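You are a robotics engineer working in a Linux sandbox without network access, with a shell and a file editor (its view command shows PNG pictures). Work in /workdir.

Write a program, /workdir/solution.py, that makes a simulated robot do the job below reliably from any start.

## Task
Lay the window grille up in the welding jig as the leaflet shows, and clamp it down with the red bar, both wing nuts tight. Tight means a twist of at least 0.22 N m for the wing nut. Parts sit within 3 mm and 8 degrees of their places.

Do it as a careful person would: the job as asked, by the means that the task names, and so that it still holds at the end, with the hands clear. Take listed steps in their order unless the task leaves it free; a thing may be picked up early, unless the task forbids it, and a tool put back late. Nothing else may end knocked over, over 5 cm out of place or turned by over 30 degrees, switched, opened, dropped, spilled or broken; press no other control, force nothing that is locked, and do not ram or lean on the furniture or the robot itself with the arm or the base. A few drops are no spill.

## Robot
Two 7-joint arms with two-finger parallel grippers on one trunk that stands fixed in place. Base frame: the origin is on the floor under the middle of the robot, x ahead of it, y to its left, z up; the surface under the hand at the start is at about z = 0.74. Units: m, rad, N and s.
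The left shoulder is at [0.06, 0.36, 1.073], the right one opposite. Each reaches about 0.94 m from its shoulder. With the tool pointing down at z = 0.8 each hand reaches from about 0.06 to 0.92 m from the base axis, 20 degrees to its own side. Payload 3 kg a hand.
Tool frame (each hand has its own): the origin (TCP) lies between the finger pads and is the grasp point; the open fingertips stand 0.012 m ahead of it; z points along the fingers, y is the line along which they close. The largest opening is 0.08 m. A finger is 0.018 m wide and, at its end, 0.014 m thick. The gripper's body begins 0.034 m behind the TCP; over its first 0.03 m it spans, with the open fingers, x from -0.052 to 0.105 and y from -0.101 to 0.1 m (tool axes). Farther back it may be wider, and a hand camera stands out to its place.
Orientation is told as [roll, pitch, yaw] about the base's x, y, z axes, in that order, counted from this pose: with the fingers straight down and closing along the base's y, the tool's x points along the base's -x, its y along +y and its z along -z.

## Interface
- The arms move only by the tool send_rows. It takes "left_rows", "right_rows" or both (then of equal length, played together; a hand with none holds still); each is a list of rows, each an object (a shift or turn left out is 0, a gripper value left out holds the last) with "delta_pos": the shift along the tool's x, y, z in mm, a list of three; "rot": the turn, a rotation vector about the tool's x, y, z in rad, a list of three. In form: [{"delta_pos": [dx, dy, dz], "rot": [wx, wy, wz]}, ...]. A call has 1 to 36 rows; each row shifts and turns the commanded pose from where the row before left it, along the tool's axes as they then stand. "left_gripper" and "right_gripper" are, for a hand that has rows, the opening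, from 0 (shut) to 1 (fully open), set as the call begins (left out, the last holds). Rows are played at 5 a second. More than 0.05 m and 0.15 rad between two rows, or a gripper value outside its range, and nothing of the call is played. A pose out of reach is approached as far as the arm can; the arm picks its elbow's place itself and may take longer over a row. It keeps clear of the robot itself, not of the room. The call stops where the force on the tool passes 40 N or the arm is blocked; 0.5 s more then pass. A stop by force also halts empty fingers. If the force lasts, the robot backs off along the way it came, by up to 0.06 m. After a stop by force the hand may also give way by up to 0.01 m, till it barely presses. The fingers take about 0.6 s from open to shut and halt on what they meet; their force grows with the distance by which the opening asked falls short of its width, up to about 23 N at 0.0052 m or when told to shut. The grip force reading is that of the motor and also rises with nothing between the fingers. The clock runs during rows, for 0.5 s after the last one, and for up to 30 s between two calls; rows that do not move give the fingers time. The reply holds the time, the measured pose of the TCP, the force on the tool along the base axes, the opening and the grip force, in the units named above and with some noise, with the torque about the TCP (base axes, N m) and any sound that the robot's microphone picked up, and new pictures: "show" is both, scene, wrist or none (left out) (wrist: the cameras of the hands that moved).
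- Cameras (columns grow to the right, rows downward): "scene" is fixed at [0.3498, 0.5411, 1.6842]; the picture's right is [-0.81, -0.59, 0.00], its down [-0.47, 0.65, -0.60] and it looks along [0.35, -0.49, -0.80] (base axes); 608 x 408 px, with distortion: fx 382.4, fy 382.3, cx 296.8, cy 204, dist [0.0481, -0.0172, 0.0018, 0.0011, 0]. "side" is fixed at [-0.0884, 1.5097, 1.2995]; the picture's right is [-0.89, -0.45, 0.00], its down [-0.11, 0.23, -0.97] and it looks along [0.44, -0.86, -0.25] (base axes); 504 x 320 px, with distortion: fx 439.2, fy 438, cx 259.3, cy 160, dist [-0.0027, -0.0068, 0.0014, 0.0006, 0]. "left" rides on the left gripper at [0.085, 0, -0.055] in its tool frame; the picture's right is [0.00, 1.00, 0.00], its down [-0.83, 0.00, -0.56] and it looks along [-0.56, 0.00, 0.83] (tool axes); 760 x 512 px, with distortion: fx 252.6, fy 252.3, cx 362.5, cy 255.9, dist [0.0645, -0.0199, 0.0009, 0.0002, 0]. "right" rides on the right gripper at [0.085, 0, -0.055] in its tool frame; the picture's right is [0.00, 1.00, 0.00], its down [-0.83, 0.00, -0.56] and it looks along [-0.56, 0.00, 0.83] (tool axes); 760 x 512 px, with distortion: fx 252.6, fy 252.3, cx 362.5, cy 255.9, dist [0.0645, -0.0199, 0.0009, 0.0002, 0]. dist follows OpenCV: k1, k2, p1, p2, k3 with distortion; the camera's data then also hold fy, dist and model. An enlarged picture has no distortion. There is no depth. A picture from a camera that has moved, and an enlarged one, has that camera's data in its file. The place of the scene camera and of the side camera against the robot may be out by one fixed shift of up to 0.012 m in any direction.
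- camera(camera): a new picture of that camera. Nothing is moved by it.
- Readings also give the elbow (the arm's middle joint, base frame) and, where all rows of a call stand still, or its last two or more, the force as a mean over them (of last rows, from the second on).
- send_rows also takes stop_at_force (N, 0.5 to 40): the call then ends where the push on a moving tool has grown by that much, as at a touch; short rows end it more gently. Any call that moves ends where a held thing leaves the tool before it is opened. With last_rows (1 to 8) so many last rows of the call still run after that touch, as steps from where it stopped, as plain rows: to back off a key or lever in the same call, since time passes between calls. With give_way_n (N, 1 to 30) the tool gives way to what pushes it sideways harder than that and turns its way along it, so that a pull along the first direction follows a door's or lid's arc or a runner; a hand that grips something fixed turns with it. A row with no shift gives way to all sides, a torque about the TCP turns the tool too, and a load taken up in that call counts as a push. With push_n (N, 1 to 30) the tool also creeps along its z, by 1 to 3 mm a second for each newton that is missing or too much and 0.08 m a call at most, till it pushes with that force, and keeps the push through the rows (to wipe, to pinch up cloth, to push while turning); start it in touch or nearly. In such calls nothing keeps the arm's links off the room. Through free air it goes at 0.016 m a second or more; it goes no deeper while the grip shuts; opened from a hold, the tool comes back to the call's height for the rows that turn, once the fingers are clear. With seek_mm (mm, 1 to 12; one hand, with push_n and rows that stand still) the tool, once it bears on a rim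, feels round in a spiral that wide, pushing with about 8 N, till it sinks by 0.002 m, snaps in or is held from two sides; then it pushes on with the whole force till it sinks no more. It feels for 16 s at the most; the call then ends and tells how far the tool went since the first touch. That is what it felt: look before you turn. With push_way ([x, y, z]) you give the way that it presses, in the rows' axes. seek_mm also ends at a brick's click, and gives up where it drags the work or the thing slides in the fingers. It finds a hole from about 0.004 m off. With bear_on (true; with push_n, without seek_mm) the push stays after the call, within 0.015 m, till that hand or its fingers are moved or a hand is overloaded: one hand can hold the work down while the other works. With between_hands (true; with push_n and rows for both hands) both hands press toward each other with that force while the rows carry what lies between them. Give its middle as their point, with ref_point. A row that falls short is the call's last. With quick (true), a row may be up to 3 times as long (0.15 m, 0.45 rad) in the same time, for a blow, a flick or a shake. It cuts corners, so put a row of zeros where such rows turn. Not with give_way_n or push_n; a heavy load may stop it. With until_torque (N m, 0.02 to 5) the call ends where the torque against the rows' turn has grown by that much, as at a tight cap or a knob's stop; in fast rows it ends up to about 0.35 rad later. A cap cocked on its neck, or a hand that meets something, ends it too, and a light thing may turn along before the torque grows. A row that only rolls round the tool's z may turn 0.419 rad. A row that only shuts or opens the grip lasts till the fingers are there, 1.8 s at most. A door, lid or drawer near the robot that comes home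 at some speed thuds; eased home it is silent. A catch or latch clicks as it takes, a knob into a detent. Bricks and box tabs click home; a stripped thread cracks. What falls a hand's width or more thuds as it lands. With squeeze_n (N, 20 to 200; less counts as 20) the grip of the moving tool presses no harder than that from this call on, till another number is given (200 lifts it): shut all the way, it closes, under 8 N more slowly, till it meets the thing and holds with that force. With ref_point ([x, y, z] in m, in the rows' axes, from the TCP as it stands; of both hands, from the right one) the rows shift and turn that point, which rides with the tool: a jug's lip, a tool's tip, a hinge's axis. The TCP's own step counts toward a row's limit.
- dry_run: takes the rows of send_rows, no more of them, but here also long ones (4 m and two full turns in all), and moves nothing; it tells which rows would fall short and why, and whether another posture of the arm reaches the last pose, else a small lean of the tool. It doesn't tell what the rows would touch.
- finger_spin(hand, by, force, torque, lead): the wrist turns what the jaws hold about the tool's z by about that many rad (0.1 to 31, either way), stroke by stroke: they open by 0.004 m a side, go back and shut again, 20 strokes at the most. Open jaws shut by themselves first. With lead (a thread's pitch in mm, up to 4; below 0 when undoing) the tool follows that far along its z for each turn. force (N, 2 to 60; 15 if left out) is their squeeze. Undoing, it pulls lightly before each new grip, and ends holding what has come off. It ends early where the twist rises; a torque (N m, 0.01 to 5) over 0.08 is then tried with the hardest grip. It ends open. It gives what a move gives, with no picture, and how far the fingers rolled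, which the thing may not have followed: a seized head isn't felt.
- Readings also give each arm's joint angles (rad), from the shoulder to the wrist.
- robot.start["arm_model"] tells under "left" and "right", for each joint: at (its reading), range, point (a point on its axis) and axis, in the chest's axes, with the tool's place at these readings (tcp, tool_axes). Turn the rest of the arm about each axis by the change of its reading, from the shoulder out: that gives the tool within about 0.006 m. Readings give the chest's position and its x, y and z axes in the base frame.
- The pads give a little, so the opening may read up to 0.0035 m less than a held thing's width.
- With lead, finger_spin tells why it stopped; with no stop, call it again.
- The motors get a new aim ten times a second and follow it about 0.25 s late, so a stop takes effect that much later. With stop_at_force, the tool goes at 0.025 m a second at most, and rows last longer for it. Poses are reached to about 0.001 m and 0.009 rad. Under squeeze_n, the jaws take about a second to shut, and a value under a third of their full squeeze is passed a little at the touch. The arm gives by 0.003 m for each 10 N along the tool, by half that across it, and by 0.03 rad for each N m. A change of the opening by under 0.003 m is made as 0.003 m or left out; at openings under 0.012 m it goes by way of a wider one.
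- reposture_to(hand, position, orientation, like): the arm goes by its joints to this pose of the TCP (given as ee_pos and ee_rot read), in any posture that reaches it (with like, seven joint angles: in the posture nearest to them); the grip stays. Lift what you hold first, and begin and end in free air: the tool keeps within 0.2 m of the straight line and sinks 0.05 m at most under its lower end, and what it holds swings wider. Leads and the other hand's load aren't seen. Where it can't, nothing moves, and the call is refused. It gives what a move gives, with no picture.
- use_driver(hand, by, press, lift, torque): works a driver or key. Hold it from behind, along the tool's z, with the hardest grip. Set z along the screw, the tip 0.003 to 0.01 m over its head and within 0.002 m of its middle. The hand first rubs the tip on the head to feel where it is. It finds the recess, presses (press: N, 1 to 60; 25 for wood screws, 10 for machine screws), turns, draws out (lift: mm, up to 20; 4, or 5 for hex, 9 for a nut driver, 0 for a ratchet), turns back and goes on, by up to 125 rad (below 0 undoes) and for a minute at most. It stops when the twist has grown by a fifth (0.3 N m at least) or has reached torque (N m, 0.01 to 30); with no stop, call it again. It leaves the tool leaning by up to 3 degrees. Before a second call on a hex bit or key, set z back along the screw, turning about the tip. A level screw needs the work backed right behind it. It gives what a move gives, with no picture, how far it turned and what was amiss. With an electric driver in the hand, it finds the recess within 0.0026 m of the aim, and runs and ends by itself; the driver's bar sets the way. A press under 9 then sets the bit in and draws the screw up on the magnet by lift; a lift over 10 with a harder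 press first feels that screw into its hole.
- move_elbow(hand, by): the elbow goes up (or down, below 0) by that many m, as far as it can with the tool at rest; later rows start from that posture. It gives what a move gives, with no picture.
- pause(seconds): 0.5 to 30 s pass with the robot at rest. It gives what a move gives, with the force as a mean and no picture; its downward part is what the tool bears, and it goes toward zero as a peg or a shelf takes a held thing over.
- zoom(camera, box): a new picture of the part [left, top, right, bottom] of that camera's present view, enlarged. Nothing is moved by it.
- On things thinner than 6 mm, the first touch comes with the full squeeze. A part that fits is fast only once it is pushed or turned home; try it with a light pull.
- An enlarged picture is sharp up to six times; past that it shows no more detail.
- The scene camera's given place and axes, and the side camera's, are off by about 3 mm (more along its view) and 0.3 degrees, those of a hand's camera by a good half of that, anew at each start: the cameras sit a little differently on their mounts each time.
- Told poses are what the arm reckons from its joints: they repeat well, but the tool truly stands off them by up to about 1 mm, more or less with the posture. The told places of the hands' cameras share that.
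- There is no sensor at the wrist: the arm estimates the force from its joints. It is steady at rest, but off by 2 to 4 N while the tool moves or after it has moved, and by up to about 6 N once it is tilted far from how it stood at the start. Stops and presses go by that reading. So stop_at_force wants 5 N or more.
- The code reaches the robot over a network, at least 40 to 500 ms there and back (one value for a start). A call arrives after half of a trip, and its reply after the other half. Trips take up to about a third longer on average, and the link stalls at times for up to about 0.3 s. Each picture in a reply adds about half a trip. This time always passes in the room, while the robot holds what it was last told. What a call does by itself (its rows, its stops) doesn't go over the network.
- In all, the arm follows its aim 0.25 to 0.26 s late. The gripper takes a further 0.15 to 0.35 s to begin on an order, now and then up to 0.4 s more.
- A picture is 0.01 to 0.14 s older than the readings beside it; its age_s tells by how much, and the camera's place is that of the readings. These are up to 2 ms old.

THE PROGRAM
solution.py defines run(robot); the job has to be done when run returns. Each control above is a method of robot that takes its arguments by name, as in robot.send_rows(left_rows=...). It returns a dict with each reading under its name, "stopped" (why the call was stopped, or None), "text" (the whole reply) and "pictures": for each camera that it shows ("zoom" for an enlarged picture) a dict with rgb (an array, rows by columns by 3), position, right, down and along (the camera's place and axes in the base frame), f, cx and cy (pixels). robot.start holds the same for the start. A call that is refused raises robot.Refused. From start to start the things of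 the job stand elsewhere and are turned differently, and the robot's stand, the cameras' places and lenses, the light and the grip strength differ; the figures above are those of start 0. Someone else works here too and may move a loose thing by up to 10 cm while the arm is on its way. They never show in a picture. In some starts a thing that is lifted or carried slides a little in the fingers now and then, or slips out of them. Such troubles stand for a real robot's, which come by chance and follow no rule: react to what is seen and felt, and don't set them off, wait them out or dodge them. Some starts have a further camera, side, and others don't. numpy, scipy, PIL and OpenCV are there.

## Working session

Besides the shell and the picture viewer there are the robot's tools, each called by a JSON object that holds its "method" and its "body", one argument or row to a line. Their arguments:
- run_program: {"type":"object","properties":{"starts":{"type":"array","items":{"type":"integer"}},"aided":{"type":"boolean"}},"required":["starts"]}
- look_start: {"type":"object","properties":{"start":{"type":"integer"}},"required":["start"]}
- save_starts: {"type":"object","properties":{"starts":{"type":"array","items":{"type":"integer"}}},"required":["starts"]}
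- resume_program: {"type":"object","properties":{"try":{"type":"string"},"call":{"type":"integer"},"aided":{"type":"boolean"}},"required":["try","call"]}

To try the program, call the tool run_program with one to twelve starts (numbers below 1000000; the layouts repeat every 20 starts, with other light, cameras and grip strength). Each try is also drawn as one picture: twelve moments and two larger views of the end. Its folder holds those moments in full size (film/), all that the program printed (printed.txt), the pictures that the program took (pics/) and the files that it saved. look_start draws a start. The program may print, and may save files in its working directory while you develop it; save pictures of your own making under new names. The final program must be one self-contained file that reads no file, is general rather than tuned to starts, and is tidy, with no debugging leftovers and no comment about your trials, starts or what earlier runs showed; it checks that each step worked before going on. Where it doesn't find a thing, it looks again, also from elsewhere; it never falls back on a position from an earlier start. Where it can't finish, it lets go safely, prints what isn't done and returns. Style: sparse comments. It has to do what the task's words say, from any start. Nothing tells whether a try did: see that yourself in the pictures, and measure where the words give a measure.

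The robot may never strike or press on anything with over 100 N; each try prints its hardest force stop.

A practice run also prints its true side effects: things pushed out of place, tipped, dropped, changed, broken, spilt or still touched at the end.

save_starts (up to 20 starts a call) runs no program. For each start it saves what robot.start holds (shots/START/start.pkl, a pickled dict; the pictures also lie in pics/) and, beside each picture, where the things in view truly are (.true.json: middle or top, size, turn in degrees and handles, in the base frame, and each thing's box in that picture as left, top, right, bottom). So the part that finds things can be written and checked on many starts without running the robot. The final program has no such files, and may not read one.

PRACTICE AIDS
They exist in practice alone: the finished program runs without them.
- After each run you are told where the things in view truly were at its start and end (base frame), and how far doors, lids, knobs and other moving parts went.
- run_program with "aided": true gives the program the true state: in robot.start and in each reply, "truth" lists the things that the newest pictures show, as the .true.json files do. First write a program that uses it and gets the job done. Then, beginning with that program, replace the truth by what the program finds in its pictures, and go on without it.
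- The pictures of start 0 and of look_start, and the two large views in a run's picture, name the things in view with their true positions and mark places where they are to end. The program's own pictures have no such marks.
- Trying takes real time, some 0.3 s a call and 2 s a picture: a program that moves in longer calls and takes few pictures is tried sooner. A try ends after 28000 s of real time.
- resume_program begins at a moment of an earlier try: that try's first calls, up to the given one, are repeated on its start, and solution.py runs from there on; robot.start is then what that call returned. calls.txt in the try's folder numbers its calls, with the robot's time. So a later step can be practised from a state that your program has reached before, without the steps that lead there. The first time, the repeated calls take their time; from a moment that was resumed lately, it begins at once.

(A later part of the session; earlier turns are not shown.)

```bash
cd /workdir; ls; wc -l src/*.py x_dev.py x_test.py; cat build.sh
```

```text
ba.npy
ba.py
base.py
build.sh
dev.py
lib.py
pics
runs
shots
solution.py
src
start0
t1.py
t2.py
t3.py
t4.py
test_detect.py
test_plan.py
v
x_collect.py
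x_dev.py
x_test.py
  296 src/10_shapes.py
  150 src/20_vision.py
  356 src/25_detect.py
  155 src/30_arm.py
  247 src/40_plan.py
  314 src/50_job.py
   66 x_dev.py
   77 x_test.py
 1661 total
#!/bin/sh
cd /workdir; cat src/*.py > lib.py; cat lib.py $1 > solution.py
```

```bash
cd /workdir; cat src/10_shapes.py src/20_vision.py
```

```text
"""Lays the window grille up in the welding jig and clamps it down.

Poses are 4x4 matrices in the base frame. The jig's frame sits on its plate in the middle of the
grille, x toward the spear tips. Shapes are drawn in millimetres; everything else is in metres.
"""
import collections
import functools
import itertools
from dataclasses import dataclass

import cv2
import numpy as np
from scipy.interpolate import CubicSpline
from scipy.spatial import ConvexHull
from scipy.spatial.transform import Rotation

MM = 1e-3
DEG = np.pi / 180
UP = np.array([0.0, 0.0, 1.0])


# ---------------------------------------------------------------- poses

def pose(shift=(0, 0, 0), turn=(0, 0, 0)):
    T = np.eye(4)
    T[:3, :3] = cv2.Rodrigues(np.asarray(turn, float))[0]
    T[:3, 3] = shift
    return T


def flat(x, y, z, yaw=0.0):
    return pose((x, y, z), (0, 0, yaw))


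def inv(T):
    return np.linalg.inv(T)


def apply(T, points):
    return np.asarray(points) @ T[:3, :3].T + T[:3, 3]


def apply_each(poses, points):
    return points @ np.swapaxes(poses[..., :3, :3], -1, -2) + poses[..., None, :3, 3]


def moved(T, shift=(0, 0, 0), turn=(0, 0, 0)):
    """T turned about its own origin and shifted, both along the axes that it is given in."""
    out = pose(turn=turn) @ T
    out[:3, 3] = T[:3, 3] + shift
    return out


def turn_between(A, B):
    return Rotation.from_matrix(B[:3, :3] @ A[:3, :3].T).as_rotvec()


def yaw_of(T):
    return np.arctan2(T[1, 0], T[0, 0])


def norm(v):
    return np.linalg.norm(v, axis=-1)


def unit(v):
    return v / np.maximum(norm(v), 1e-12)[..., None]


def lean_onto(a, b):
    """The shortest turn that takes direction a to direction b."""
    axis = np.cross(a, b)
    if norm(axis) < 1e-9 and np.dot(a, b) < 0:
        return unit(np.cross(a, [0.0, 1.0, 0.01])) * np.pi
    return unit(axis) * np.arctan2(norm(axis), np.dot(a, b))


def lattice(*axes):
    return np.stack(np.meshgrid(*axes, indexing='ij'), -1).reshape(-1, len(axes)).astype(float)


# ---------------------------------------------------------------- shapes

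def rectangle(x0, x1, y0, y1):
    return np.array([(x0, y0), (x1, y0), (x1, y1), (x0, y1)], float)


def circle(radius, x=0.0, y=0.0, n=48):
    a = np.linspace(0, 2 * np.pi, n, endpoint=False)
    return np.c_[x + radius * np.cos(a), y + radius * np.sin(a)]


def along_line(line, spacing, closed=True):
    """Evenly spaced points on a polyline and their tangents; corners are left out."""
    line = np.vstack([line, line[:1]]) if closed else np.asarray(line, float)
    s = np.r_[0, np.cumsum(norm(np.diff(line, axis=0)))]
    at = np.arange(spacing / 2, s[-1], spacing)
    before, here, after = (np.c_[np.interp(at + d, s, line[:, 0]), np.interp(at + d, s, line[:, 1])]
                           for d in (-0.5 * MM, 0, 0.5 * MM))
    straight = (unit(here - before) * unit(after - here)).sum(1) > 0.95
    return here[straight], unit(after - before)[straight]


def at_height(points, z):
    return np.c_[points, np.full(len(points), z)]


class Prism:
    """An outline with holes, extruded from z0 to z1."""
    CELL = 0.25 * MM

    def __init__(self, loops, z0, z1, frame=np.eye(4), sharp=True):
        self.loops = [np.asarray(loop, float) * MM for loop in loops]
        self.z0, self.z1, self.frame, self.sharp = z0 * MM, z1 * MM, frame, sharp
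        self.into = inv(frame)
        self.low, self.high = self.loops[0].min(0) - 10 * MM, self.loops[0].max(0) + 10 * MM
        inside = np.zeros(np.ceil((self.high - self.low) / self.CELL).astype(int)[::-1] + 2, np.uint8)
        cv2.fillPoly(inside, [np.round((loop - self.low) / self.CELL * 16).astype(np.int32)
                              for loop in self.loops], 1, shift=4)
        depth = np.maximum(cv2.distanceTransform(inside, cv2.DIST_L2, 5) - 1, 0)
        self.field = (cv2.distanceTransform(1 - inside, cv2.DIST_L2, 5) - depth) * self.CELL

    def distance(self, points):
        q = apply(self.into, points)
        near = np.clip(q[..., :2], self.low, self.high)
        cell = ((near - self.low) / self.CELL + 0.5).astype(int)
        sideways = self.field[cell[..., 1], cell[..., 0]] + np.abs(near - q[..., :2]).max(-1)
        return np.maximum(sideways, np.maximum(self.z0 - q[..., 2], q[..., 2] - self.z1))

    def rims(self, z):
        return [apply(self.frame, at_height(loop, z)) for loop in self.loops]

    def skin(self, spacing):
        across = lattice(*(np.arange(a, b, spacing) for a, b in zip(self.low, self.high)))
        across = across[self.distance(apply(self.frame, at_height(across, (self.z0 + self.z1) / 2))) < 0]
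        around = np.vstack([np.linspace(a, b, int(norm(b - a) / spacing) + 1, endpoint=False)
                            for loop in self.loops for a, b in zip(loop, np.roll(loop, 1, 0))])
        levels = np.linspace(self.z0, self.z1, int((self.z1 - self.z0) / spacing) + 2)
        return apply(self.frame, np.vstack([at_height(around, z) for z in levels]
                                           + [at_height(across, z) for z in (self.z0, self.z1)]))

    def edges(self, spacing):
        """Rows of point, tangent and the normals of the two faces that meet there."""
        rows = []
        for k, loop in enumerate(self.loops):
            turned = np.sign(cv2.contourArea(np.float32(loop / MM), True)) * (-1 if k else 1)
            sides = np.roll(loop, -1, 0) - loop
            if len(loop) > 12:
                p, t = along_line(loop, spacing)
            else:
                counts = np.ceil(3 * np.sqrt(norm(sides) / spacing)).astype(int)
                p = np.vstack([a + d * (np.arange(n)[:, None] + 1) / (n + 1) for a, d, n in zip(loop, sides, counts)])
                t = np.repeat(unit(sides), counts, 0)
                faces = np.cross(at_height(unit(sides), 0), UP) * turned
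                for corner, a, b in zip(loop, faces, np.roll(faces, 1, 0)):
                    if np.cross(b, a)[2] * turned > 0.7:
                        rows += [[(np.r_[corner, z], UP, a, b)] for z in np.linspace(self.z0, self.z1, 7)[1:-1]]
            t = at_height(t, 0)
            for z, cap in ((self.z0, -UP), (self.z1, UP)):
                rows.append(np.stack([at_height(p, z), t, np.cross(t, UP) * turned, np.tile(cap, (len(p), 1))], 1))
        rows = np.vstack(rows) @ self.frame[:3, :3].T
        rows[:, 0] += self.frame[:3, 3]
        return rows


class Marks:
    """Points on lines that a camera can find: edges, or with ridge set, bright strokes."""

    def __init__(self, points, tangents, ridge=False):
        self.points, self.tangents = points, tangents
        self.ridge = np.broadcast_to(ridge, len(points))

    def seen_from(self, eye):
        return np.ones(len(self.points), bool)

    def outline_from(self, eye):
        return np.ones(len(self.points), bool)


class Shape(Marks):
    """A part: its prisms, its colour and the turns that leave it looking the same."""

    def __init__(self, name, colour, prisms, symmetries, spacing=2.0):
        self.name, self.colour, self.prisms, self.symmetries = name, colour, prisms, symmetries
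        edges = np.vstack([prism.edges(spacing * MM) for prism in prisms if prism.sharp])
        edges = edges[self.distance(edges[:, 0] + edges[:, 2] * MM - edges[:, 3] * MM) > 0]
        super().__init__(edges[:, 0], edges[:, 1])
        self.faces = edges[:, 2:]
        self.corners = np.vstack([rim for p in prisms for z in (p.z0, p.z1) for rim in p.rims(z)])
        self.low, self.high = self.corners.min(0), self.corners.max(0)
        self.radius = norm(self.corners).max()
        grid = lattice(*(np.arange(a + 0.7 * MM, b, 1.5 * MM) for a, b in zip(self.low, self.high)))
        self.body = grid[self.distance(grid) < -0.5 * MM]
        self.skin = np.vstack([prism.skin(1.4 * MM) for prism in prisms])
        self.sparse = self.body[np.random.default_rng(0).permutation(len(self.body))[:150]]

    def distance(self, points):
        return np.min([prism.distance(points) for prism in self.prisms], axis=0)

    def seen_from(self, eye):
        steps = np.array([1, 2, 3.5, 5, 7, 9, 11, 13, 16, 20]) * MM
        rays = self.points[:, None] + unit(eye - self.points)[:, None] * steps[:, None]
        return self.distance(rays).min(1) > -0.3 * MM

    def outline_from(self, eye):
        return (self.faces * (eye - self.points)[:, None]).sum(2).min(1) < 0


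def turns(about_z, about_x=1, about_y=1):
    return [pose(turn=(0, 0, 2 * np.pi * i / about_z)) @ pose(turn=(2 * np.pi * j / about_x, 0, 0))
            @ pose(turn=(0, 2 * np.pi * k / about_y, 0))
            for k in range(about_y) for j in range(about_x) for i in range(about_z)]


def scroll_line():
    half = np.array([(0, 26.5), (21.0, 21.75), (34.45, 10.7), (40.15, -3.75), (34.7, -19.95), (21.3, -26.45),
                     (7.5, -19.95), (3.4, -6.15), (8.7, 3.35), (17.0, 6.4), (24.55, 3.85), (27.6, -0.75),
                     (28.05, -4.0)])
    line = np.vstack([half[:0:-1] * [-1, 1], half])
    s = np.r_[0, np.cumsum(norm(np.diff(line, axis=0)))]
    return CubicSpline(s, line)(np.linspace(0, s[-1], 110))


def strip(line, width):
    side = unit(np.gradient(line, axis=0)) @ [[0, 1], [-1, 0]] * width / 2
    return np.vstack([line + side, (line - side)[::-1]])


def bar(x0, x1, sharp=True):
    return Prism([rectangle(x0, x1, -6, 6)], -6, 6, sharp=sharp)


def mirrored(half):
    return np.vstack([half, np.array(half)[::-1] * [1, -1]])


SCROLL_LINE = scroll_line()
SPEAR_OUTLINE = np.array([(-20, -6), (-8, -6), (0, -12), (20, 0), (0, 12), (-8, 6), (-20, 6)], float)
CLAMP_OUTLINE = mirrored([(-142, -7), (-140.8, -9.8), (-138, -11), (138, -11), (140.8, -9.8), (142, -7)])
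WING = np.array([(8, -4), (15.5, -1.3), (20.7, 6.5), (20.7, 12.7), (17.3, 16.1), (13.2, 15.1), (8, 6.3)])
STUD_SPAN, STUD_HEIGHT = 131, 32

RAIL = Shape('long rail', 'iron', [bar(-109.5, 109.5)], turns(2, 4), 1.2)
PLAIN = Shape('plain bar', 'iron', [bar(-84, 84)], turns(2, 4), 1.2)
TWISTED = Shape('twisted bar', 'iron', [bar(-84, -50), bar(-50, 50, False), bar(50, 84)], turns(2, 4))
SCROLL = Shape('scroll', 'iron', [Prism([strip(SCROLL_LINE, 3)], -6, 6)], turns(1, 1, 2), 2.5)
RING = Shape('ring', 'iron', [Prism([circle(28), circle(25)], -6, 6)], turns(24, 2))
DIAMOND = Shape('diamond', 'brass', [Prism([circle(27.6, n=4), circle(23.4, n=4)], -6, 6)], turns(4, 2), 1.5)
SPEAR = Shape('spear tip', 'brass', [Prism([SPEAR_OUTLINE], -6, 6)], turns(1, 2))
CLAMP = Shape('clamp bar', 'red', [Prism([CLAMP_OUTLINE, circle(4.5, -STUD_SPAN), circle(4.5, STUD_SPAN)], -4, 4)],
              turns(2, 2), 1.2)
NUT = Shape('wing nut', 'steel', [Prism([circle(8.8), circle(4.3)], -6, 6)]
            + [Prism([WING * [s, 1]], -2.1, 2.1, pose(turn=(np.pi / 2, 0, 0))) for s in (1, -1)], turns(2))
BARS = (CLAMP, RAIL, PLAIN, TWISTED)
SHAPES = BARS + (SCROLL, RING, DIAMOND, SPEAR, NUT)

# The leaflet's steps, in order: the part and its places (x, y, z in mm, yaw in degrees) in the jig.
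LEAFLET = [
    (RAIL, [(90.5, 0, 6, 90), (-90.5, 0, 6, 90)]),
    (PLAIN, [(0, -103.5, 6, 0), (0, 103.5, 6, 0)]),
    (TWISTED, [(0, -34.5, 6, 0), (0, 34.5, 6, 0)]),
    (SCROLL, [(42.2, -69, 6, 180), (-42.2, -69, 6, 180), (42.2, 69, 6, 0), (-42.2, 69, 6, 0)]),
    (RING, [(56.3, 0, 6, 0), (-56.3, 0, 6, 0)]),
    (DIAMOND, [(0, 0, 6, 0)]),
    (SPEAR, [(117, -34.5, 6, 0), (117, 34.5, 6, 0)]),
    (CLAMP, [(0, 0, 16, 90)]),
    (NUT, [(0, -STUD_SPAN, 26, 0), (0, STUD_SPAN, 26, 0)]),
]

PINS = MM * np.array(sorted(
    {(i * x, j * y) for i in (1, -1) for j in (1, -1)
     for x, y in [(18, 0), (35.2, 0), (81, 25), (81, 44), (81, 94), (81, 113), (90.5, 113), (100, 80)]}
    | {(x, j * y) for j in (1, -1) for x, y in [(102.5, 25), (102.5, 44), (131.8, 27), (131.8, 42)]}))
STUDS = MM * np.array([(0, -STUD_SPAN), (0, STUD_SPAN)])
PLATE = MM * np.array([(-108, -148), (143, 148)])
BOARD = MM * np.array([(-142.5, -430), (177.5, 430)])
BOARD_TOP, TABLE_TOP = -6 * MM, -16 * MM
LEAFLET_FOOT, LEAFLET_HALF_WIDTH = 185 * MM, 212 * MM
POSTS = ([Prism([circle(3, *p / MM, n=12)], 0, 8) for p in PINS]
         + [Prism([circle(4, *p / MM, n=12)], 0, STUD_HEIGHT) for p in STUDS])
LEAFLET_AREA = Prism([rectangle(182, 330, -218, 218)], -16, 10)


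def jig_marks():
    """The drawing on the plate."""
    lines = [(circle(25.5, n=4), True)]
    for i in (1, -1):
        lines += [([(-83, i * y), (83, i * y)], False) for y in (34.5, 103.5)]
        lines += [([(i * 90.5, -108), (i * 90.5, 108)], False), (circle(26.5, i * 56.3), True),
                  (SPEAR_OUTLINE + [117, i * 34.5], True)]
        lines += [((SCROLL_LINE + [x, 69]) * [1, i], False) for x in (42.2, -42.2)]
    points, tangents = zip(*(along_line(np.array(line) * MM, 3 * MM, closed) for line, closed in lines))
    return Marks(at_height(np.vstack(points), 0), at_height(np.vstack(tangents), 0), ridge=True)


DRAWING = jig_marks()


# ---------------------------------------------------------------- vision

class View:
    """A picture with its camera; mount corrects the camera's told pose."""

    def __init__(self, picture, mount=np.eye(4)):
        self.rgb = np.ascontiguousarray(picture['rgb'], np.float32)
        axes = np.c_[picture['right'], picture['down'], picture['along']]
        self.pose = pose(picture['position'], Rotation.from_matrix(axes).as_rotvec()) @ mount
        self.focal = np.array([picture['f'], picture.get('fy', picture['f'])])
        self.centre = np.array([picture['cx'], picture['cy']]) - 0.5
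        self.dist = picture.get('dist')
        self.size = np.array(self.rgb.shape[1::-1])
        self.log = np.log(cv2.GaussianBlur(self.rgb, (0, 0), 0.8) + 20)
        self.slope = [cv2.Sobel(self.log, -1, i, 1 - i, scale=1 / 8) for i in (1, 0)]
        self.hidden = self.blank()

    @property
    def eye(self):
        return self.pose[:3, 3]

    def blank(self):
        return np.zeros(self.rgb.shape[:2], np.uint8)

    def project(self, points):
        q = (np.asarray(points) - self.eye) @ self.pose[:3, :3]
        p = np.clip(q[..., :2] / np.maximum(q[..., 2:], 5 * MM), -20, 20)
        if self.dist is not None:
            k1, k2, p1, p2, k3 = self.dist
            r2 = np.minimum((p ** 2).sum(-1, keepdims=True), 4)
            p = p * (1 + k1 * r2 + k2 * r2 ** 2 + k3 * r2 ** 3 + 2 * (p @ [p2, p1])[..., None]) + r2 * [p2, p1]
        return p * self.focal + self.centre

    def on_level(self, pixels, z):
        p = (np.asarray(pixels) - self.centre) / self.focal
        ray = p @ self.pose[:3, :2].T + self.pose[:3, 2]
        return self.eye + ray * (z - self.eye[2]) / np.minimum(ray[..., 2:], -1e-3)

    def scale(self, point):
        """Pixels per metre."""
        return self.focal[0] / np.maximum((point - self.eye) @ self.pose[:3, 2], 0.02)

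    def shows(self, pixels, hidden=None):
        inside = ((pixels > 3) & (pixels < self.size - 4)).all(-1)
        cell = np.where(inside[..., None], pixels + 0.5, 0).astype(int)
        return inside & ((self.hidden if hidden is None else hidden)[cell[..., 1], cell[..., 0]] == 0)

    def cover(self, things, margin=0):
        """The pixels that these (prisms, pose) pairs cover."""
        mask = self.blank()
        for prisms, T in things:
            for prism in prisms:
                low, high = ([np.round(self.project(apply(T, rim)) * 4).astype(np.int32) for rim in prism.rims(z)]
                             for z in (prism.z0, prism.z1))
                for cap in (low, high):
                    cv2.fillPoly(mask, cap, 1, shift=2)
                for a, b in zip(low, high):
                    for quad in np.stack([a, b, np.roll(b, 1, 0), np.roll(a, 1, 0)], 1):
                        cv2.fillConvexPoly(mask, quad, 1, shift=2)
        return cv2.dilate(mask, np.ones((2 * margin + 1,) * 2, np.uint8))


def sample(image, pixels):
    """The image's values at an (n, m, 2) array of pixels."""
    return cv2.remap(image, np.ascontiguousarray(pixels, np.float32), None, cv2.INTER_LINEAR)


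Lines = collections.namedtuple('Lines', 'chosen pixels normal scale reach offset strength')


def find_lines(marks, T, view, hidden, span):
    """Looks across each visible mark for its line in the picture."""
    keep = marks.seen_from(apply(inv(T), view.eye)) & view.shows(view.project(apply(T, marks.points)), hidden)
    if keep.sum() < 3:
        return None
    points, ridge = marks.points[keep], marks.ridge[keep]
    world = apply(T, points)
    pixels = view.project(world)
    tangent = unit(view.project(apply(T, points + marks.tangents[keep] * 0.1 * MM)) - pixels)
    normal = tangent @ [[0, 1], [-1, 0]]
    scale = view.scale(world)
    reach = np.maximum(span * scale, 2.0)
    steps = np.linspace(-1, 1, 2 * int(np.clip(reach.max(), 5, 30)) + 1)
    probe = pixels[:, None] + normal[:, None] * (reach[:, None] * steps)[..., None]
    probes = [probe + (tangent * k * np.maximum(0.4 * MM * scale, 0.7)[:, None])[:, None] for k in (-1, 0, 1)]
    gx, gy = (sum(sample(g, p) for p in probes) / 3 for g in view.slope)
    nx, ny = normal.T[:, :, None, None]
    response = norm(gx * nx + gy * ny) - norm(gy * nx - gx * ny)
    if ridge.any():
        side = (normal * np.maximum(0.7 * MM * scale, 1.5)[:, None])[:, None]
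        red = np.ascontiguousarray(view.log[..., 0])
        left, middle, right = (sum(sample(red, p + k * side) for p in probes) / 3 for k in (-1, 0, 1))
        response = np.where(ridge[:, None], (middle - (left + right) / 2 - 0.4 * np.abs(left - right)) / 4, response)
    a, b, c = response[:, :-2], response[:, 1:-1], response[:, 2:]
    peaks = (b >= a) & (b > c) & (b > 0.014)
    best = np.where(peaks, np.sqrt(np.abs(b)) * np.exp(-1.2 * steps[1:-1] ** 2), 0).argmax(1)
    rows = np.arange(len(best))
    a, b, c = a[rows, best], b[rows, best], c[rows, best]
    offset = (steps[best + 1] + (steps[1] - steps[0]) * (a - c) / np.minimum(2 * (a - 2 * b + c), -1e-9)) * reach
    found = peaks[rows, best]
    offset = np.where(found, offset, reach)
    return Lines(keep, pixels + normal * offset[:, None], normal, scale, reach, offset, found * np.clip(b / 0.04, 0, 1))


@dataclass
class Fit:
    pose: np.ndarray
    score: float
    count: int


def fit(marks, T, views, sigma, spans=(2.5, 1.2, 0.7), hidden=None, prior=None):
    """Fits a pose to the lines in the views.

    sigma tells how far it may stray from the prior: mm along and degrees about the base's axes.
    The score is the share of the visible marks that lie on a line.
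    """
    prior = T if prior is None else prior
    hidden = hidden or [view.hidden for view in views]
    stiffness = np.diag(1 / (np.array(sigma) * np.repeat([MM, DEG], 3)) ** 2)
    for span in spans:
        seen = [(view, find_lines(marks, T, view, mask, span * MM)) for view, mask in zip(views, hidden)]
        for slack in (1.0, 0.6, 0.35, 0.25):
            A = stiffness.copy()
            b = stiffness @ np.r_[prior[:3, 3] - T[:3, 3], turn_between(T, prior)]
            for view, lines in seen:
                if lines is None:
                    continue
                chosen, target, normal, scale, reach, _, strength = lines
                world = apply(T, marks.points[chosen])
                pixels = view.project(world)
                miss = ((target - pixels) * normal).sum(1)
                nudged = view.project(world[:, None] + np.eye(3) * 0.1 * MM) - pixels[:, None]
                J = (nudged * normal[:, None]).sum(2) / (0.1 * MM)
                J = np.c_[J, np.cross(world - T[:3, 3], J)]
                weight = strength / (1 + (miss / (slack * reach)) ** 2) ** 2 / (1.5 ** 2 + (0.3 * MM * scale) ** 2)
                A += (J.T * weight) @ J
                b += (J.T * weight) @ miss
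            step = np.linalg.solve(A, b)
            T = moved(T, step[:3], step[3:])
    hits, due, count = 0.0, 1e-6, 0
    for view, mask in zip(views, hidden):
        lines = find_lines(marks, T, view, mask, 0.6 * MM)
        if lines is not None:
            hit = (np.abs(lines.offset) < 0.6 * lines.reach) * np.minimum(2 * lines.strength, 1)
            outline = marks.outline_from(apply(inv(T), view.eye))[lines.chosen]
            hits, due, count = hits + hit.sum(), due + np.where(outline, 1, 0.3 + 0.7 * hit).sum(), count + len(hit)
    return Fit(T, hits / due, count)
```

```bash
cd /workdir; cat src/25_detect.py
```

```text
# ---------------------------------------------------------------- finding things

ENOUGH_COLOUR = {'iron': 0.75, 'red': 0.7, 'brass': 0.55, 'steel': 0.4}


@dataclass(eq=False)
class Part:
    shape: Shape
    pose: np.ndarray
    score: float = 1.0

    @property
    def at(self):
        return self.pose[:3, 3]

    def distance(self, points):
        return self.shape.distance(apply(inv(self.pose), points))


def outside(box, q):
    """How far the points lie outside a rectangle of the jig's frame."""
    return np.maximum(box[0] - q[..., :2], q[..., :2] - box[1]).max(-1)


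def ground(q, shrink=0.0):
    return np.where(outside(PLATE, q) < -shrink, 0, np.where(outside(BOARD, q) < -shrink, BOARD_TOP, TABLE_TOP))


def set_down(shape, T, jig):
    q = apply(inv(jig) @ T, shape.points)
    return moved(T, UP * (ground(q) - q[:, 2]).max())


def heights_on_ray(shape, T, view, jig):
    """The poses along the line of sight in which the part meets the ground, its edges taken as up to 3 mm off."""
    poses = np.tile(T, (90, 1, 1))
    poses[:, :3, 3] = view.on_level(view.project(T[:3, 3]), T[2, 3] + np.linspace(20, -25, 90)[:, None] * MM)
    q = apply_each(inv(jig) @ poses, shape.points[::2])
    return [poses[k] for k in {(ground(q, shrink) > q[..., 2]).any(1).argmax() for shrink in (0, 3 * MM)}]


def tilt_of(T):
    return np.arccos(np.clip(T[2, 2], -1, 1))


def levelled(T):
    return moved(T, turn=lean_onto(T[:3, 2], UP))


def face_up(shape, T):
    return max((T @ S for S in shape.symmetries), key=lambda U: round(U[2, 2], 6))


def ramp(values, low, high):
    return np.clip((values - low) / (high - low), 0, 1)


def is_blue(log):
    return (log[..., 2] - log[..., 0] > 0.15) & (log[..., 1] - log[..., 0] > 0.1) & (log[..., 2] - log[..., 1] > -0.02)


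def is_green(log):
    return (log[..., 1] - log[..., 0] > 0.2) & (log[..., 1] - log[..., 2] > 0.06)


def colour_maps(view, jig):
    """For each colour of part, how much each pixel looks like it."""
    scale = view.scale(view.on_level(view.size / 2, jig[2, 3]))

    def square(size):
        return np.ones((int(size * scale) | 1,) * 2, np.uint8)

    def without(extremes, layer, size):
        return cv2.morphologyEx(cv2.GaussianBlur(layer, (0, 0), 2), extremes, square(size))

    red, yellow, light = view.log[..., 0] - view.log[..., 1], view.log[..., 1] - view.log[..., 2], view.log.max(2)
    blue, cloth = is_blue(view.log), cv2.dilate(is_green(view.log).astype(np.uint8), square(3 * MM)) > 0
    free = (view.hidden == 0) & ~cloth & (view.cover([([LEAFLET_AREA], jig)]) == 0)
    v, u = (index[::37] for index in np.nonzero(free & ~blue))
    on_table = outside(BOARD, apply(inv(jig), view.on_level(np.c_[u, v], jig[2, 3] + BOARD_TOP))) > 0
    warm = red + yellow
    wood = max(np.percentile(np.r_[yellow[v, u] + 0.12 * on_table, 0.3], 60), 0.25)
    table = max(np.percentile(np.r_[warm[v, u] - 0.12 * ~on_table, 0.35], 60), 0.22)
    light = np.where(cloth, np.median(light), light)
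    darker = without(cv2.MORPH_CLOSE, light, 0.07) - light
    plain = ramp(red, -0.2, -0.1) * ramp(red, 0.36, 0.24) * ramp(yellow, wood + 0.1, wood - 0.05)
    grey = np.maximum(ramp(without(cv2.MORPH_CLOSE, warm, 0.04) - warm, 0.08, 0.2),
                      cv2.dilate(blue.astype(np.uint8), square(0.04)))
    grey = grey * plain * ramp(warm - table, -0.04, -0.14) * ramp(warm - table, -0.58, -0.48)
    grey = cv2.morphologyEx(grey.astype(np.float32), cv2.MORPH_OPEN, square(2 * MM))
    around = cv2.medianBlur(view.rgb[::6, ::6].mean(2).astype(np.uint8), int(0.015 * scale) | 1)
    glare = view.log.mean(2) - np.log(cv2.resize(around, tuple(view.size)) + 20.0)
    maps = {'iron': np.maximum(plain * ramp(darker, 0.25, 0.55), grey),
            'steel': grey * ramp(darker, 1.0, 0.7) * (view.cover([(POSTS, jig)], 2) == 0),
            'brass': np.maximum(ramp(yellow, wood + 0.08, wood + 0.18),
                                ramp(glare, 0.1, 0.2) * ramp(light, 5.42, 5.52) * ramp(yellow, 0.0, 0.06)),
            'red': ramp(red - without(cv2.MORPH_OPEN, red, 0.05), 0.04, 0.09) * ramp(red - yellow, 0.06, 0.15)}
    return {colour: (m * free).astype(np.float32) for colour, m in maps.items()}


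def edge_maps(view, spread):
    """For eight directions, whether an edge runs across it within so many pixels."""
    maps = []
    for angle in np.arange(8) * np.pi / 8:
        c, s = np.float32(np.cos(angle)), np.float32(np.sin(angle))
        edge = norm(view.slope[0] * c + view.slope[1] * s) - 1.5 * norm(view.slope[1] * c - view.slope[0] * s)
        across = np.zeros((3, 3), np.uint8)
        for k in (-1, 0, 1):
            across[1 + round(k * s), 1 + round(k * c)] = 1
        edge = ramp(edge, 0.008, 0.04) * (edge >= cv2.dilate(edge, across))
        edge = cv2.dilate(edge, np.ones((2 * max(round(spread), 1) + 1,) * 2, np.uint8))
        maps.append(cv2.GaussianBlur(edge, (0, 0), max(spread / 2, 0.6)))
    return np.array(maps)


def edge_pixels(shape, poses, view, chosen):
    """Where these marks fall in the picture, and the direction across each."""
    points = shape.points[chosen]
    a, b = (view.project(apply_each(poses, p)) for p in (points, points + shape.tangents[chosen] * MM))
    return a, np.round(np.arctan2((b - a)[..., 1], (b - a)[..., 0]) / (np.pi / 8) + 4).astype(int) % 8


@functools.cache
def few_marks(shape, eye, count):
    seen = np.flatnonzero(shape.seen_from(np.array(eye)))
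    return seen[np.linspace(0, len(seen) - 1, count).astype(int)]


def marks_for(shape, T, view, count):
    eye = (view.eye - T[:3, 3]) @ T[:3, :3]
    cell = 0.04 if norm(eye) > 0.2 else 0.02
    return few_marks(shape, tuple(np.round(eye / cell) * cell), count)


@functools.cache
def toppled(shape):
    """The turns in which the part can rest other than on its face."""
    hull = ConvexHull(shape.corners)
    heights = -(hull.equations[:, :3] @ shape.body.mean(0) + hull.equations[:, 3])
    downs = [-UP]
    for i in np.argsort(heights):
        down = hull.equations[i, :3]
        foot = shape.body.mean(0) + down * heights[i]
        if (hull.equations @ np.r_[foot, 1]).max() < 0.1 * MM and all(
                other @ S[:3, :3] @ down < 0.94 for other in downs for S in shape.symmetries):
            downs.append(down)
    return [pose(turn=lean_onto(down, -UP)) for down in downs[1:]]


def leans(shape, spot, jig):
    """The ways in which a part at this spot may lean."""
    q = apply(inv(jig), spot)
    ways = [s * np.eye(3)[i] for i in (0, 1) for s, edge in zip((-1, 1), BOARD[:, i])
            if -12 * MM < s * (q[i] - edge) and outside(BOARD, q) < shape.radius + 5 * MM]
    if len(ways) == 2:
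        ways.append(unit(ways[0] + ways[1]))
    angles = (15, 28, 40) if shape.radius < 0.028 else (15,) if shape.radius < 0.06 else ()
    return [np.eye(4)] + [pose(turn=np.cross(UP, jig[:3, :3] @ way) * a * DEG) for way in ways for a in angles]


def match(shape, view, colour, edges, box, jig, rests):
    """The resting poses in which the shape best matches the picture, its middle within the box of pixels."""
    x, y, w, h = box
    middle = np.array([x + w // 2, y + h // 2])
    spot = view.on_level(middle, jig[2, 3])
    scale = view.scale(spot)
    if max(w, h) > 0.18 * view.focal[0]:
        halves = ([(x, y, w // 2, h), (x + w // 2, y, w - w // 2, h)] if w > h else
                  [(x, y, w, h // 2), (x, y + h // 2, w, h - h // 2)])
        return [found for half in halves for found in match(shape, view, colour, edges, half, jig, rests)]
    poses = []
    for rest in rests:
        upright = rest[2, 2] > 0.99
        period = 2 * np.pi / (sum(S[2, 2] > 0.99 for S in shape.symmetries) if upright else 1)
        spins = np.array([flat(0, 0, 0, yaw) for yaw in np.arange(0, period, 2.2 * MM / shape.radius)])
        poses += [pose(spot) @ lean @ spins @ rest for lean in (leans(shape, spot, jig) if upright else [np.eye(4)])]
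    poses = np.concatenate(poses)
    q = apply_each(inv(jig) @ poses, shape.points[::3])
    poses[:, :3, 3] = view.on_level(middle, spot[2] + (ground(q) - q[..., 2]).max(1, keepdims=True))

    def cells(pixels):
        return np.round(pixels).astype(int) @ [1, view.size[0]]

    stride = max(round(1.6 * MM * scale), 1)
    places = lattice(np.arange(x, x + w, stride), np.arange(y, y + h, stride))
    at, body = cells(places), cells(view.project(apply_each(poses, shape.sparse[:40])) - middle)
    i, j = np.nonzero(sum(colour.take(at[:, None] + body[:, k], mode='clip') for k in range(6))
                      > 4.2 * ENOUGH_COLOUR[shape.colour])
    tint = colour.take(at[i, None] + body[j], mode='clip').mean(1) / ENOUGH_COLOUR[shape.colour]
    i, j, tint = i[tint > 0.8], j[tint > 0.8], tint[tint > 0.8]
    if not len(i):
        return []
    used, j = np.unique(j, return_inverse=True)
    poses = poses[used]
    pixels, layer = edge_pixels(shape, poses, view, np.array([marks_for(shape, T, view, 70) for T in poses]))
    outline = cells(pixels - middle) + layer * colour.size
    scores = edges.take(at[i, None] + outline[j], mode='clip').mean(1) * np.minimum(tint, 1.1)
    found = []
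    while len(found) < 3 and scores.max() > 0.35:
        k = scores.argmax()
        T = poses[j[k]].copy()
        T[:3, 3] = view.on_level(places[i[k]], T[2, 3])
        found.append((scores[k], T))
        apart = np.abs(poses[:, :3, :3] - T[:3, :3]).max((1, 2)) * shape.radius
        scores[(norm(places[i] - places[i[k]]) < 0.25 * shape.radius * scale) & (apart[j] < 5 * MM)] = 0
    return found


def nudges(*ranges):
    """Steps along and about x, y and z; each range is a pair of limit and count."""
    steps = lattice(*(np.linspace(-limit, limit, count) for limit, count in ranges))
    poses = np.tile(np.eye(4), (len(steps), 1, 1))
    poses[:, :3, :3], poses[:, :3, 3] = Rotation.from_rotvec(steps[:, 3:]).as_matrix(), steps[:, :3]
    return poses


def about(T, steps):
    return pose(T[:3, 3]) @ steps @ pose(-T[:3, 3]) @ T


def best_of(shape, poses, view, edges):
    """Of these poses, the one whose edges match the picture best."""
    middle = poses[len(poses) // 2]
    pixels, layer = edge_pixels(shape, poses, view, marks_for(shape, middle, view, 160))
    inside = view.shows(pixels)
    cell = np.where(inside[..., None], pixels + 0.5, 0).astype(int)
    scores = np.where(inside, edges[layer, cell[..., 1], cell[..., 0]], 0.3).mean(1)
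    return poses[(scores - 0.5 * norm(poses[:, :3, 3] - middle[:3, 3])).argmax()]


def track(shape, poses, view, sigma):
    """Fits a part from the best of these poses."""
    edges = edge_maps(view, 0.6 * MM * view.scale(poses[0, :3, 3]))
    return fit(shape, best_of(shape, poses, view, edges), [view], sigma, (1.5, 0.8, 0.5))


def fit_resting(shape, T, view, jig, others=()):
    """Fits a part that lies somewhere; on clear, even ground it is taken to lie flat."""
    free = fit(shape, T, [view], (5, 5, 2, 6, 6, 10))
    up = max((free.pose[:3, :3] @ S[:3, :3] @ rest[2, :3] for S in shape.symmetries
              for rest in [np.eye(4)] + toppled(shape)), key=lambda z: z[2])
    level = min(heights_on_ray(shape, moved(free.pose, turn=lean_onto(up, UP)), view, jig), key=lambda U: U[2, 3])
    level = fit(shape, level, [view], (5, 5, 0.4, 0.02, 0.02, 10))
    q, own = apply(inv(jig) @ level.pose, shape.points), apply(level.pose, shape.body)
    borne = q[:, 2].min() < ground(q.mean(0), 2 * MM) + 3 * MM
    clear = outside(PLATE, q).min() > 0 and all(p.distance(own).min() > 0 for p in others)
    return level if level.score > free.score - (0.25 if borne and clear else 0.04 if borne else 0) else free


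def ripple(T, view):
    """How strongly the brightness comes and goes along the middle of a bar."""
    pixels = view.project(apply(T, lattice(np.arange(-45, 45) * MM, [0], [0])))
    light = sample(view.log, pixels[None])[0].mean(1)
    shown = view.shows(pixels)
    swings = np.abs(light[6:-6] - (light[:-12] + light[12:]) / 2)[shown[6:-6] & shown[:-12] & shown[12:]]
    return np.median(swings) if len(swings) else 0.0


def likeness(shape, T, view, colours):
    """How well the part's colour and texture show where it would lie, from 0 to 1."""
    pixels = view.project(apply(T, shape.sparse))
    shown = view.shows(pixels)
    if shown.mean() < 0.85 or (shape in (RAIL, PLAIN, TWISTED) and (ripple(T, view) > 0.06) != (shape is TWISTED)):
        return 0.0
    return min(sample(colours[shape.colour], pixels[None, shown]).mean() / ENOUGH_COLOUR[shape.colour], 1) ** 2


def patches(view, mask, jig):
    """Boxes of pixels round the patches that are large enough for a part, with their extent."""
    mask = cv2.morphologyEx(mask.astype(np.uint8), cv2.MORPH_OPEN, np.ones((2, 2)))
    mask = cv2.morphologyEx(mask, cv2.MORPH_CLOSE, np.ones((7, 7)))
    for x, y, w, h, area in cv2.connectedComponentsWithStats(mask)[2][1:]:
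        spot = view.on_level((x + w / 2, y + h / 2), jig[2, 3])
        scale = view.scale(spot)
        if 100 * MM ** 2 < area / scale ** 2 < 0.03 and outside(BOARD, apply(inv(jig), spot)) < 0.3:
            grow = int(6 * MM * scale)
            left, top = max(x - grow, 0), max(y - grow, 0)
            right, bottom = np.minimum((x + w + grow, y + h + grow), view.size)
            yield (left, top, right - left, bottom - top), np.hypot(w, h) / scale


def find_parts(view, jig, known=(), placed=(), shapes=SHAPES):
    """The loose parts in a view from above. Known ones are looked for where they were first."""
    colours = colour_maps(view, jig)
    spread = MM * view.scale(view.on_level(view.size / 2, jig[2, 3]))
    rough, fine, parts, searched = edge_maps(view, 1.3 * spread), edge_maps(view, 0.5 * spread), [], set()

    def judged(shape, T):
        steps = nudges((2 * MM, 7), (2 * MM, 7), (0, 1), (0, 1), (0, 1), (1.6 * MM / shape.radius, 5))
        T = best_of(shape, about(T, steps), view, fine)
        if shape.radius > 0.06:
            T = best_of(shape, T @ nudges((15 * MM, 41), *[(0, 1)] * 5), view, fine)
        else:
            steps = nudges((1.5 * MM, 3), (1.5 * MM, 3), (0, 1), (10 * DEG, 5), (10 * DEG, 5), (0, 1))
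            T = best_of(shape, about(T, steps), view, fine)
        result = fit_resting(shape, T, view, jig, [*parts, *placed])
        return Part(shape, face_up(shape, result.pose), result.score * likeness(shape, result.pose, view, colours))

    def accept(candidates):
        for part in sorted(candidates, key=lambda p: -p.score * p.shape.radius ** 0.4):
            own = apply(part.pose, part.shape.sparse)
            if part.score > 0.6 and all((p.distance(own) < MM).mean() < 0.1 for p in [*parts, *placed]):
                parts.append(part)

    def search(shape, box, upright):
        found = match(shape, view, colours[shape.colour], rough, box, jig, [np.eye(4)] if upright else toppled(shape))
        found.sort(key=lambda pair: -pair[0])
        return [judged(shape, U) for score, T in found[:4] if score > 0.8 * found[0][0]
                for U in heights_on_ray(shape, T, view, jig)]

    accept([judged(p.shape, p.pose) for p in known if view.shows(view.project(p.at))])
    for upright, colour in itertools.product((True, True, False), ('red', 'iron', 'brass', 'steel')):
        taken = view.cover([(p.shape.prisms, p.pose) for p in [*parts, *placed]], round(4 * spread))
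        for box, extent in patches(view, (colours[colour] > 0.5) & (taken == 0), jig):
            if (upright, colour, box) not in searched:
                searched.add((upright, colour, box))
                accept([part for shape in shapes
                        if shape.colour == colour and extent > shape.radius * (0.7 if shape is NUT else 1.3)
                        and (upright or (shape.radius < 0.06 and extent < 4 * shape.radius))
                        for part in search(shape, box, upright)])
    return parts


def cloth_in(view, jig):
    """Points on the rag, at the height where it stops giving way."""
    grid = apply(jig, lattice(np.arange(-0.4, 0.4, 3 * MM), np.arange(-0.75, 0.75, 3 * MM), [TABLE_TOP + 26 * MM]))
    green = cv2.morphologyEx(is_green(view.log).astype(np.uint8), cv2.MORPH_OPEN, np.ones((9, 9), np.uint8))
    return grid[view.shows(view.project(grid), 1 - green)]


def plate_in(views, z, cell):
    """The blue plate as these views show it at height z: its middle, the yaw of its short side and its sides."""
    xs, ys = np.arange(0.25, 1.1, cell), np.arange(-0.7, 0.7, cell)
    grid = lattice(xs, ys, [z]).reshape(len(xs), len(ys), 3)
    blue = 0
    for view in views:
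        pixels = view.project(grid)
        blue = blue + (is_blue(sample(view.log, pixels)) & view.shows(pixels)).astype(np.uint8)
    blue = cv2.morphologyEx((blue >= min(len(views), 2)).astype(np.uint8), cv2.MORPH_CLOSE, np.ones((5, 5)))
    blue = cv2.morphologyEx(blue, cv2.MORPH_OPEN, np.ones((5, 5)))
    outlines = cv2.findContours(np.ascontiguousarray(blue.T), cv2.RETR_EXTERNAL, cv2.CHAIN_APPROX_SIMPLE)[0]
    if not outlines:
        return None
    middle, sides, angle = cv2.minAreaRect(max(outlines, key=cv2.contourArea))
    yaw = (angle + (90 if sides[0] > sides[1] else 0)) * DEG
    return np.r_[np.array(middle) * cell + [xs[0], ys[0]], z], yaw, np.sort(sides) * cell


def fit_jig(view, middle, yaw, sides):
    depth = np.sqrt(np.prod(PLATE[1] - PLATE[0]) / max(np.prod(sides), 1e-4))
    guesses = [flat(*(view.eye + (middle - view.eye) * k), yaw + turn) @ pose(-np.r_[PLATE.mean(0), 0])
               for turn in (0, np.pi) for k in (1, depth)]
    return max((fit(DRAWING, T, [view], (10, 10, 10, 0.01, 0.01, 3), (5, 2.5, 1.2, 0.7)) for T in guesses),
               key=lambda result: result.score)
```

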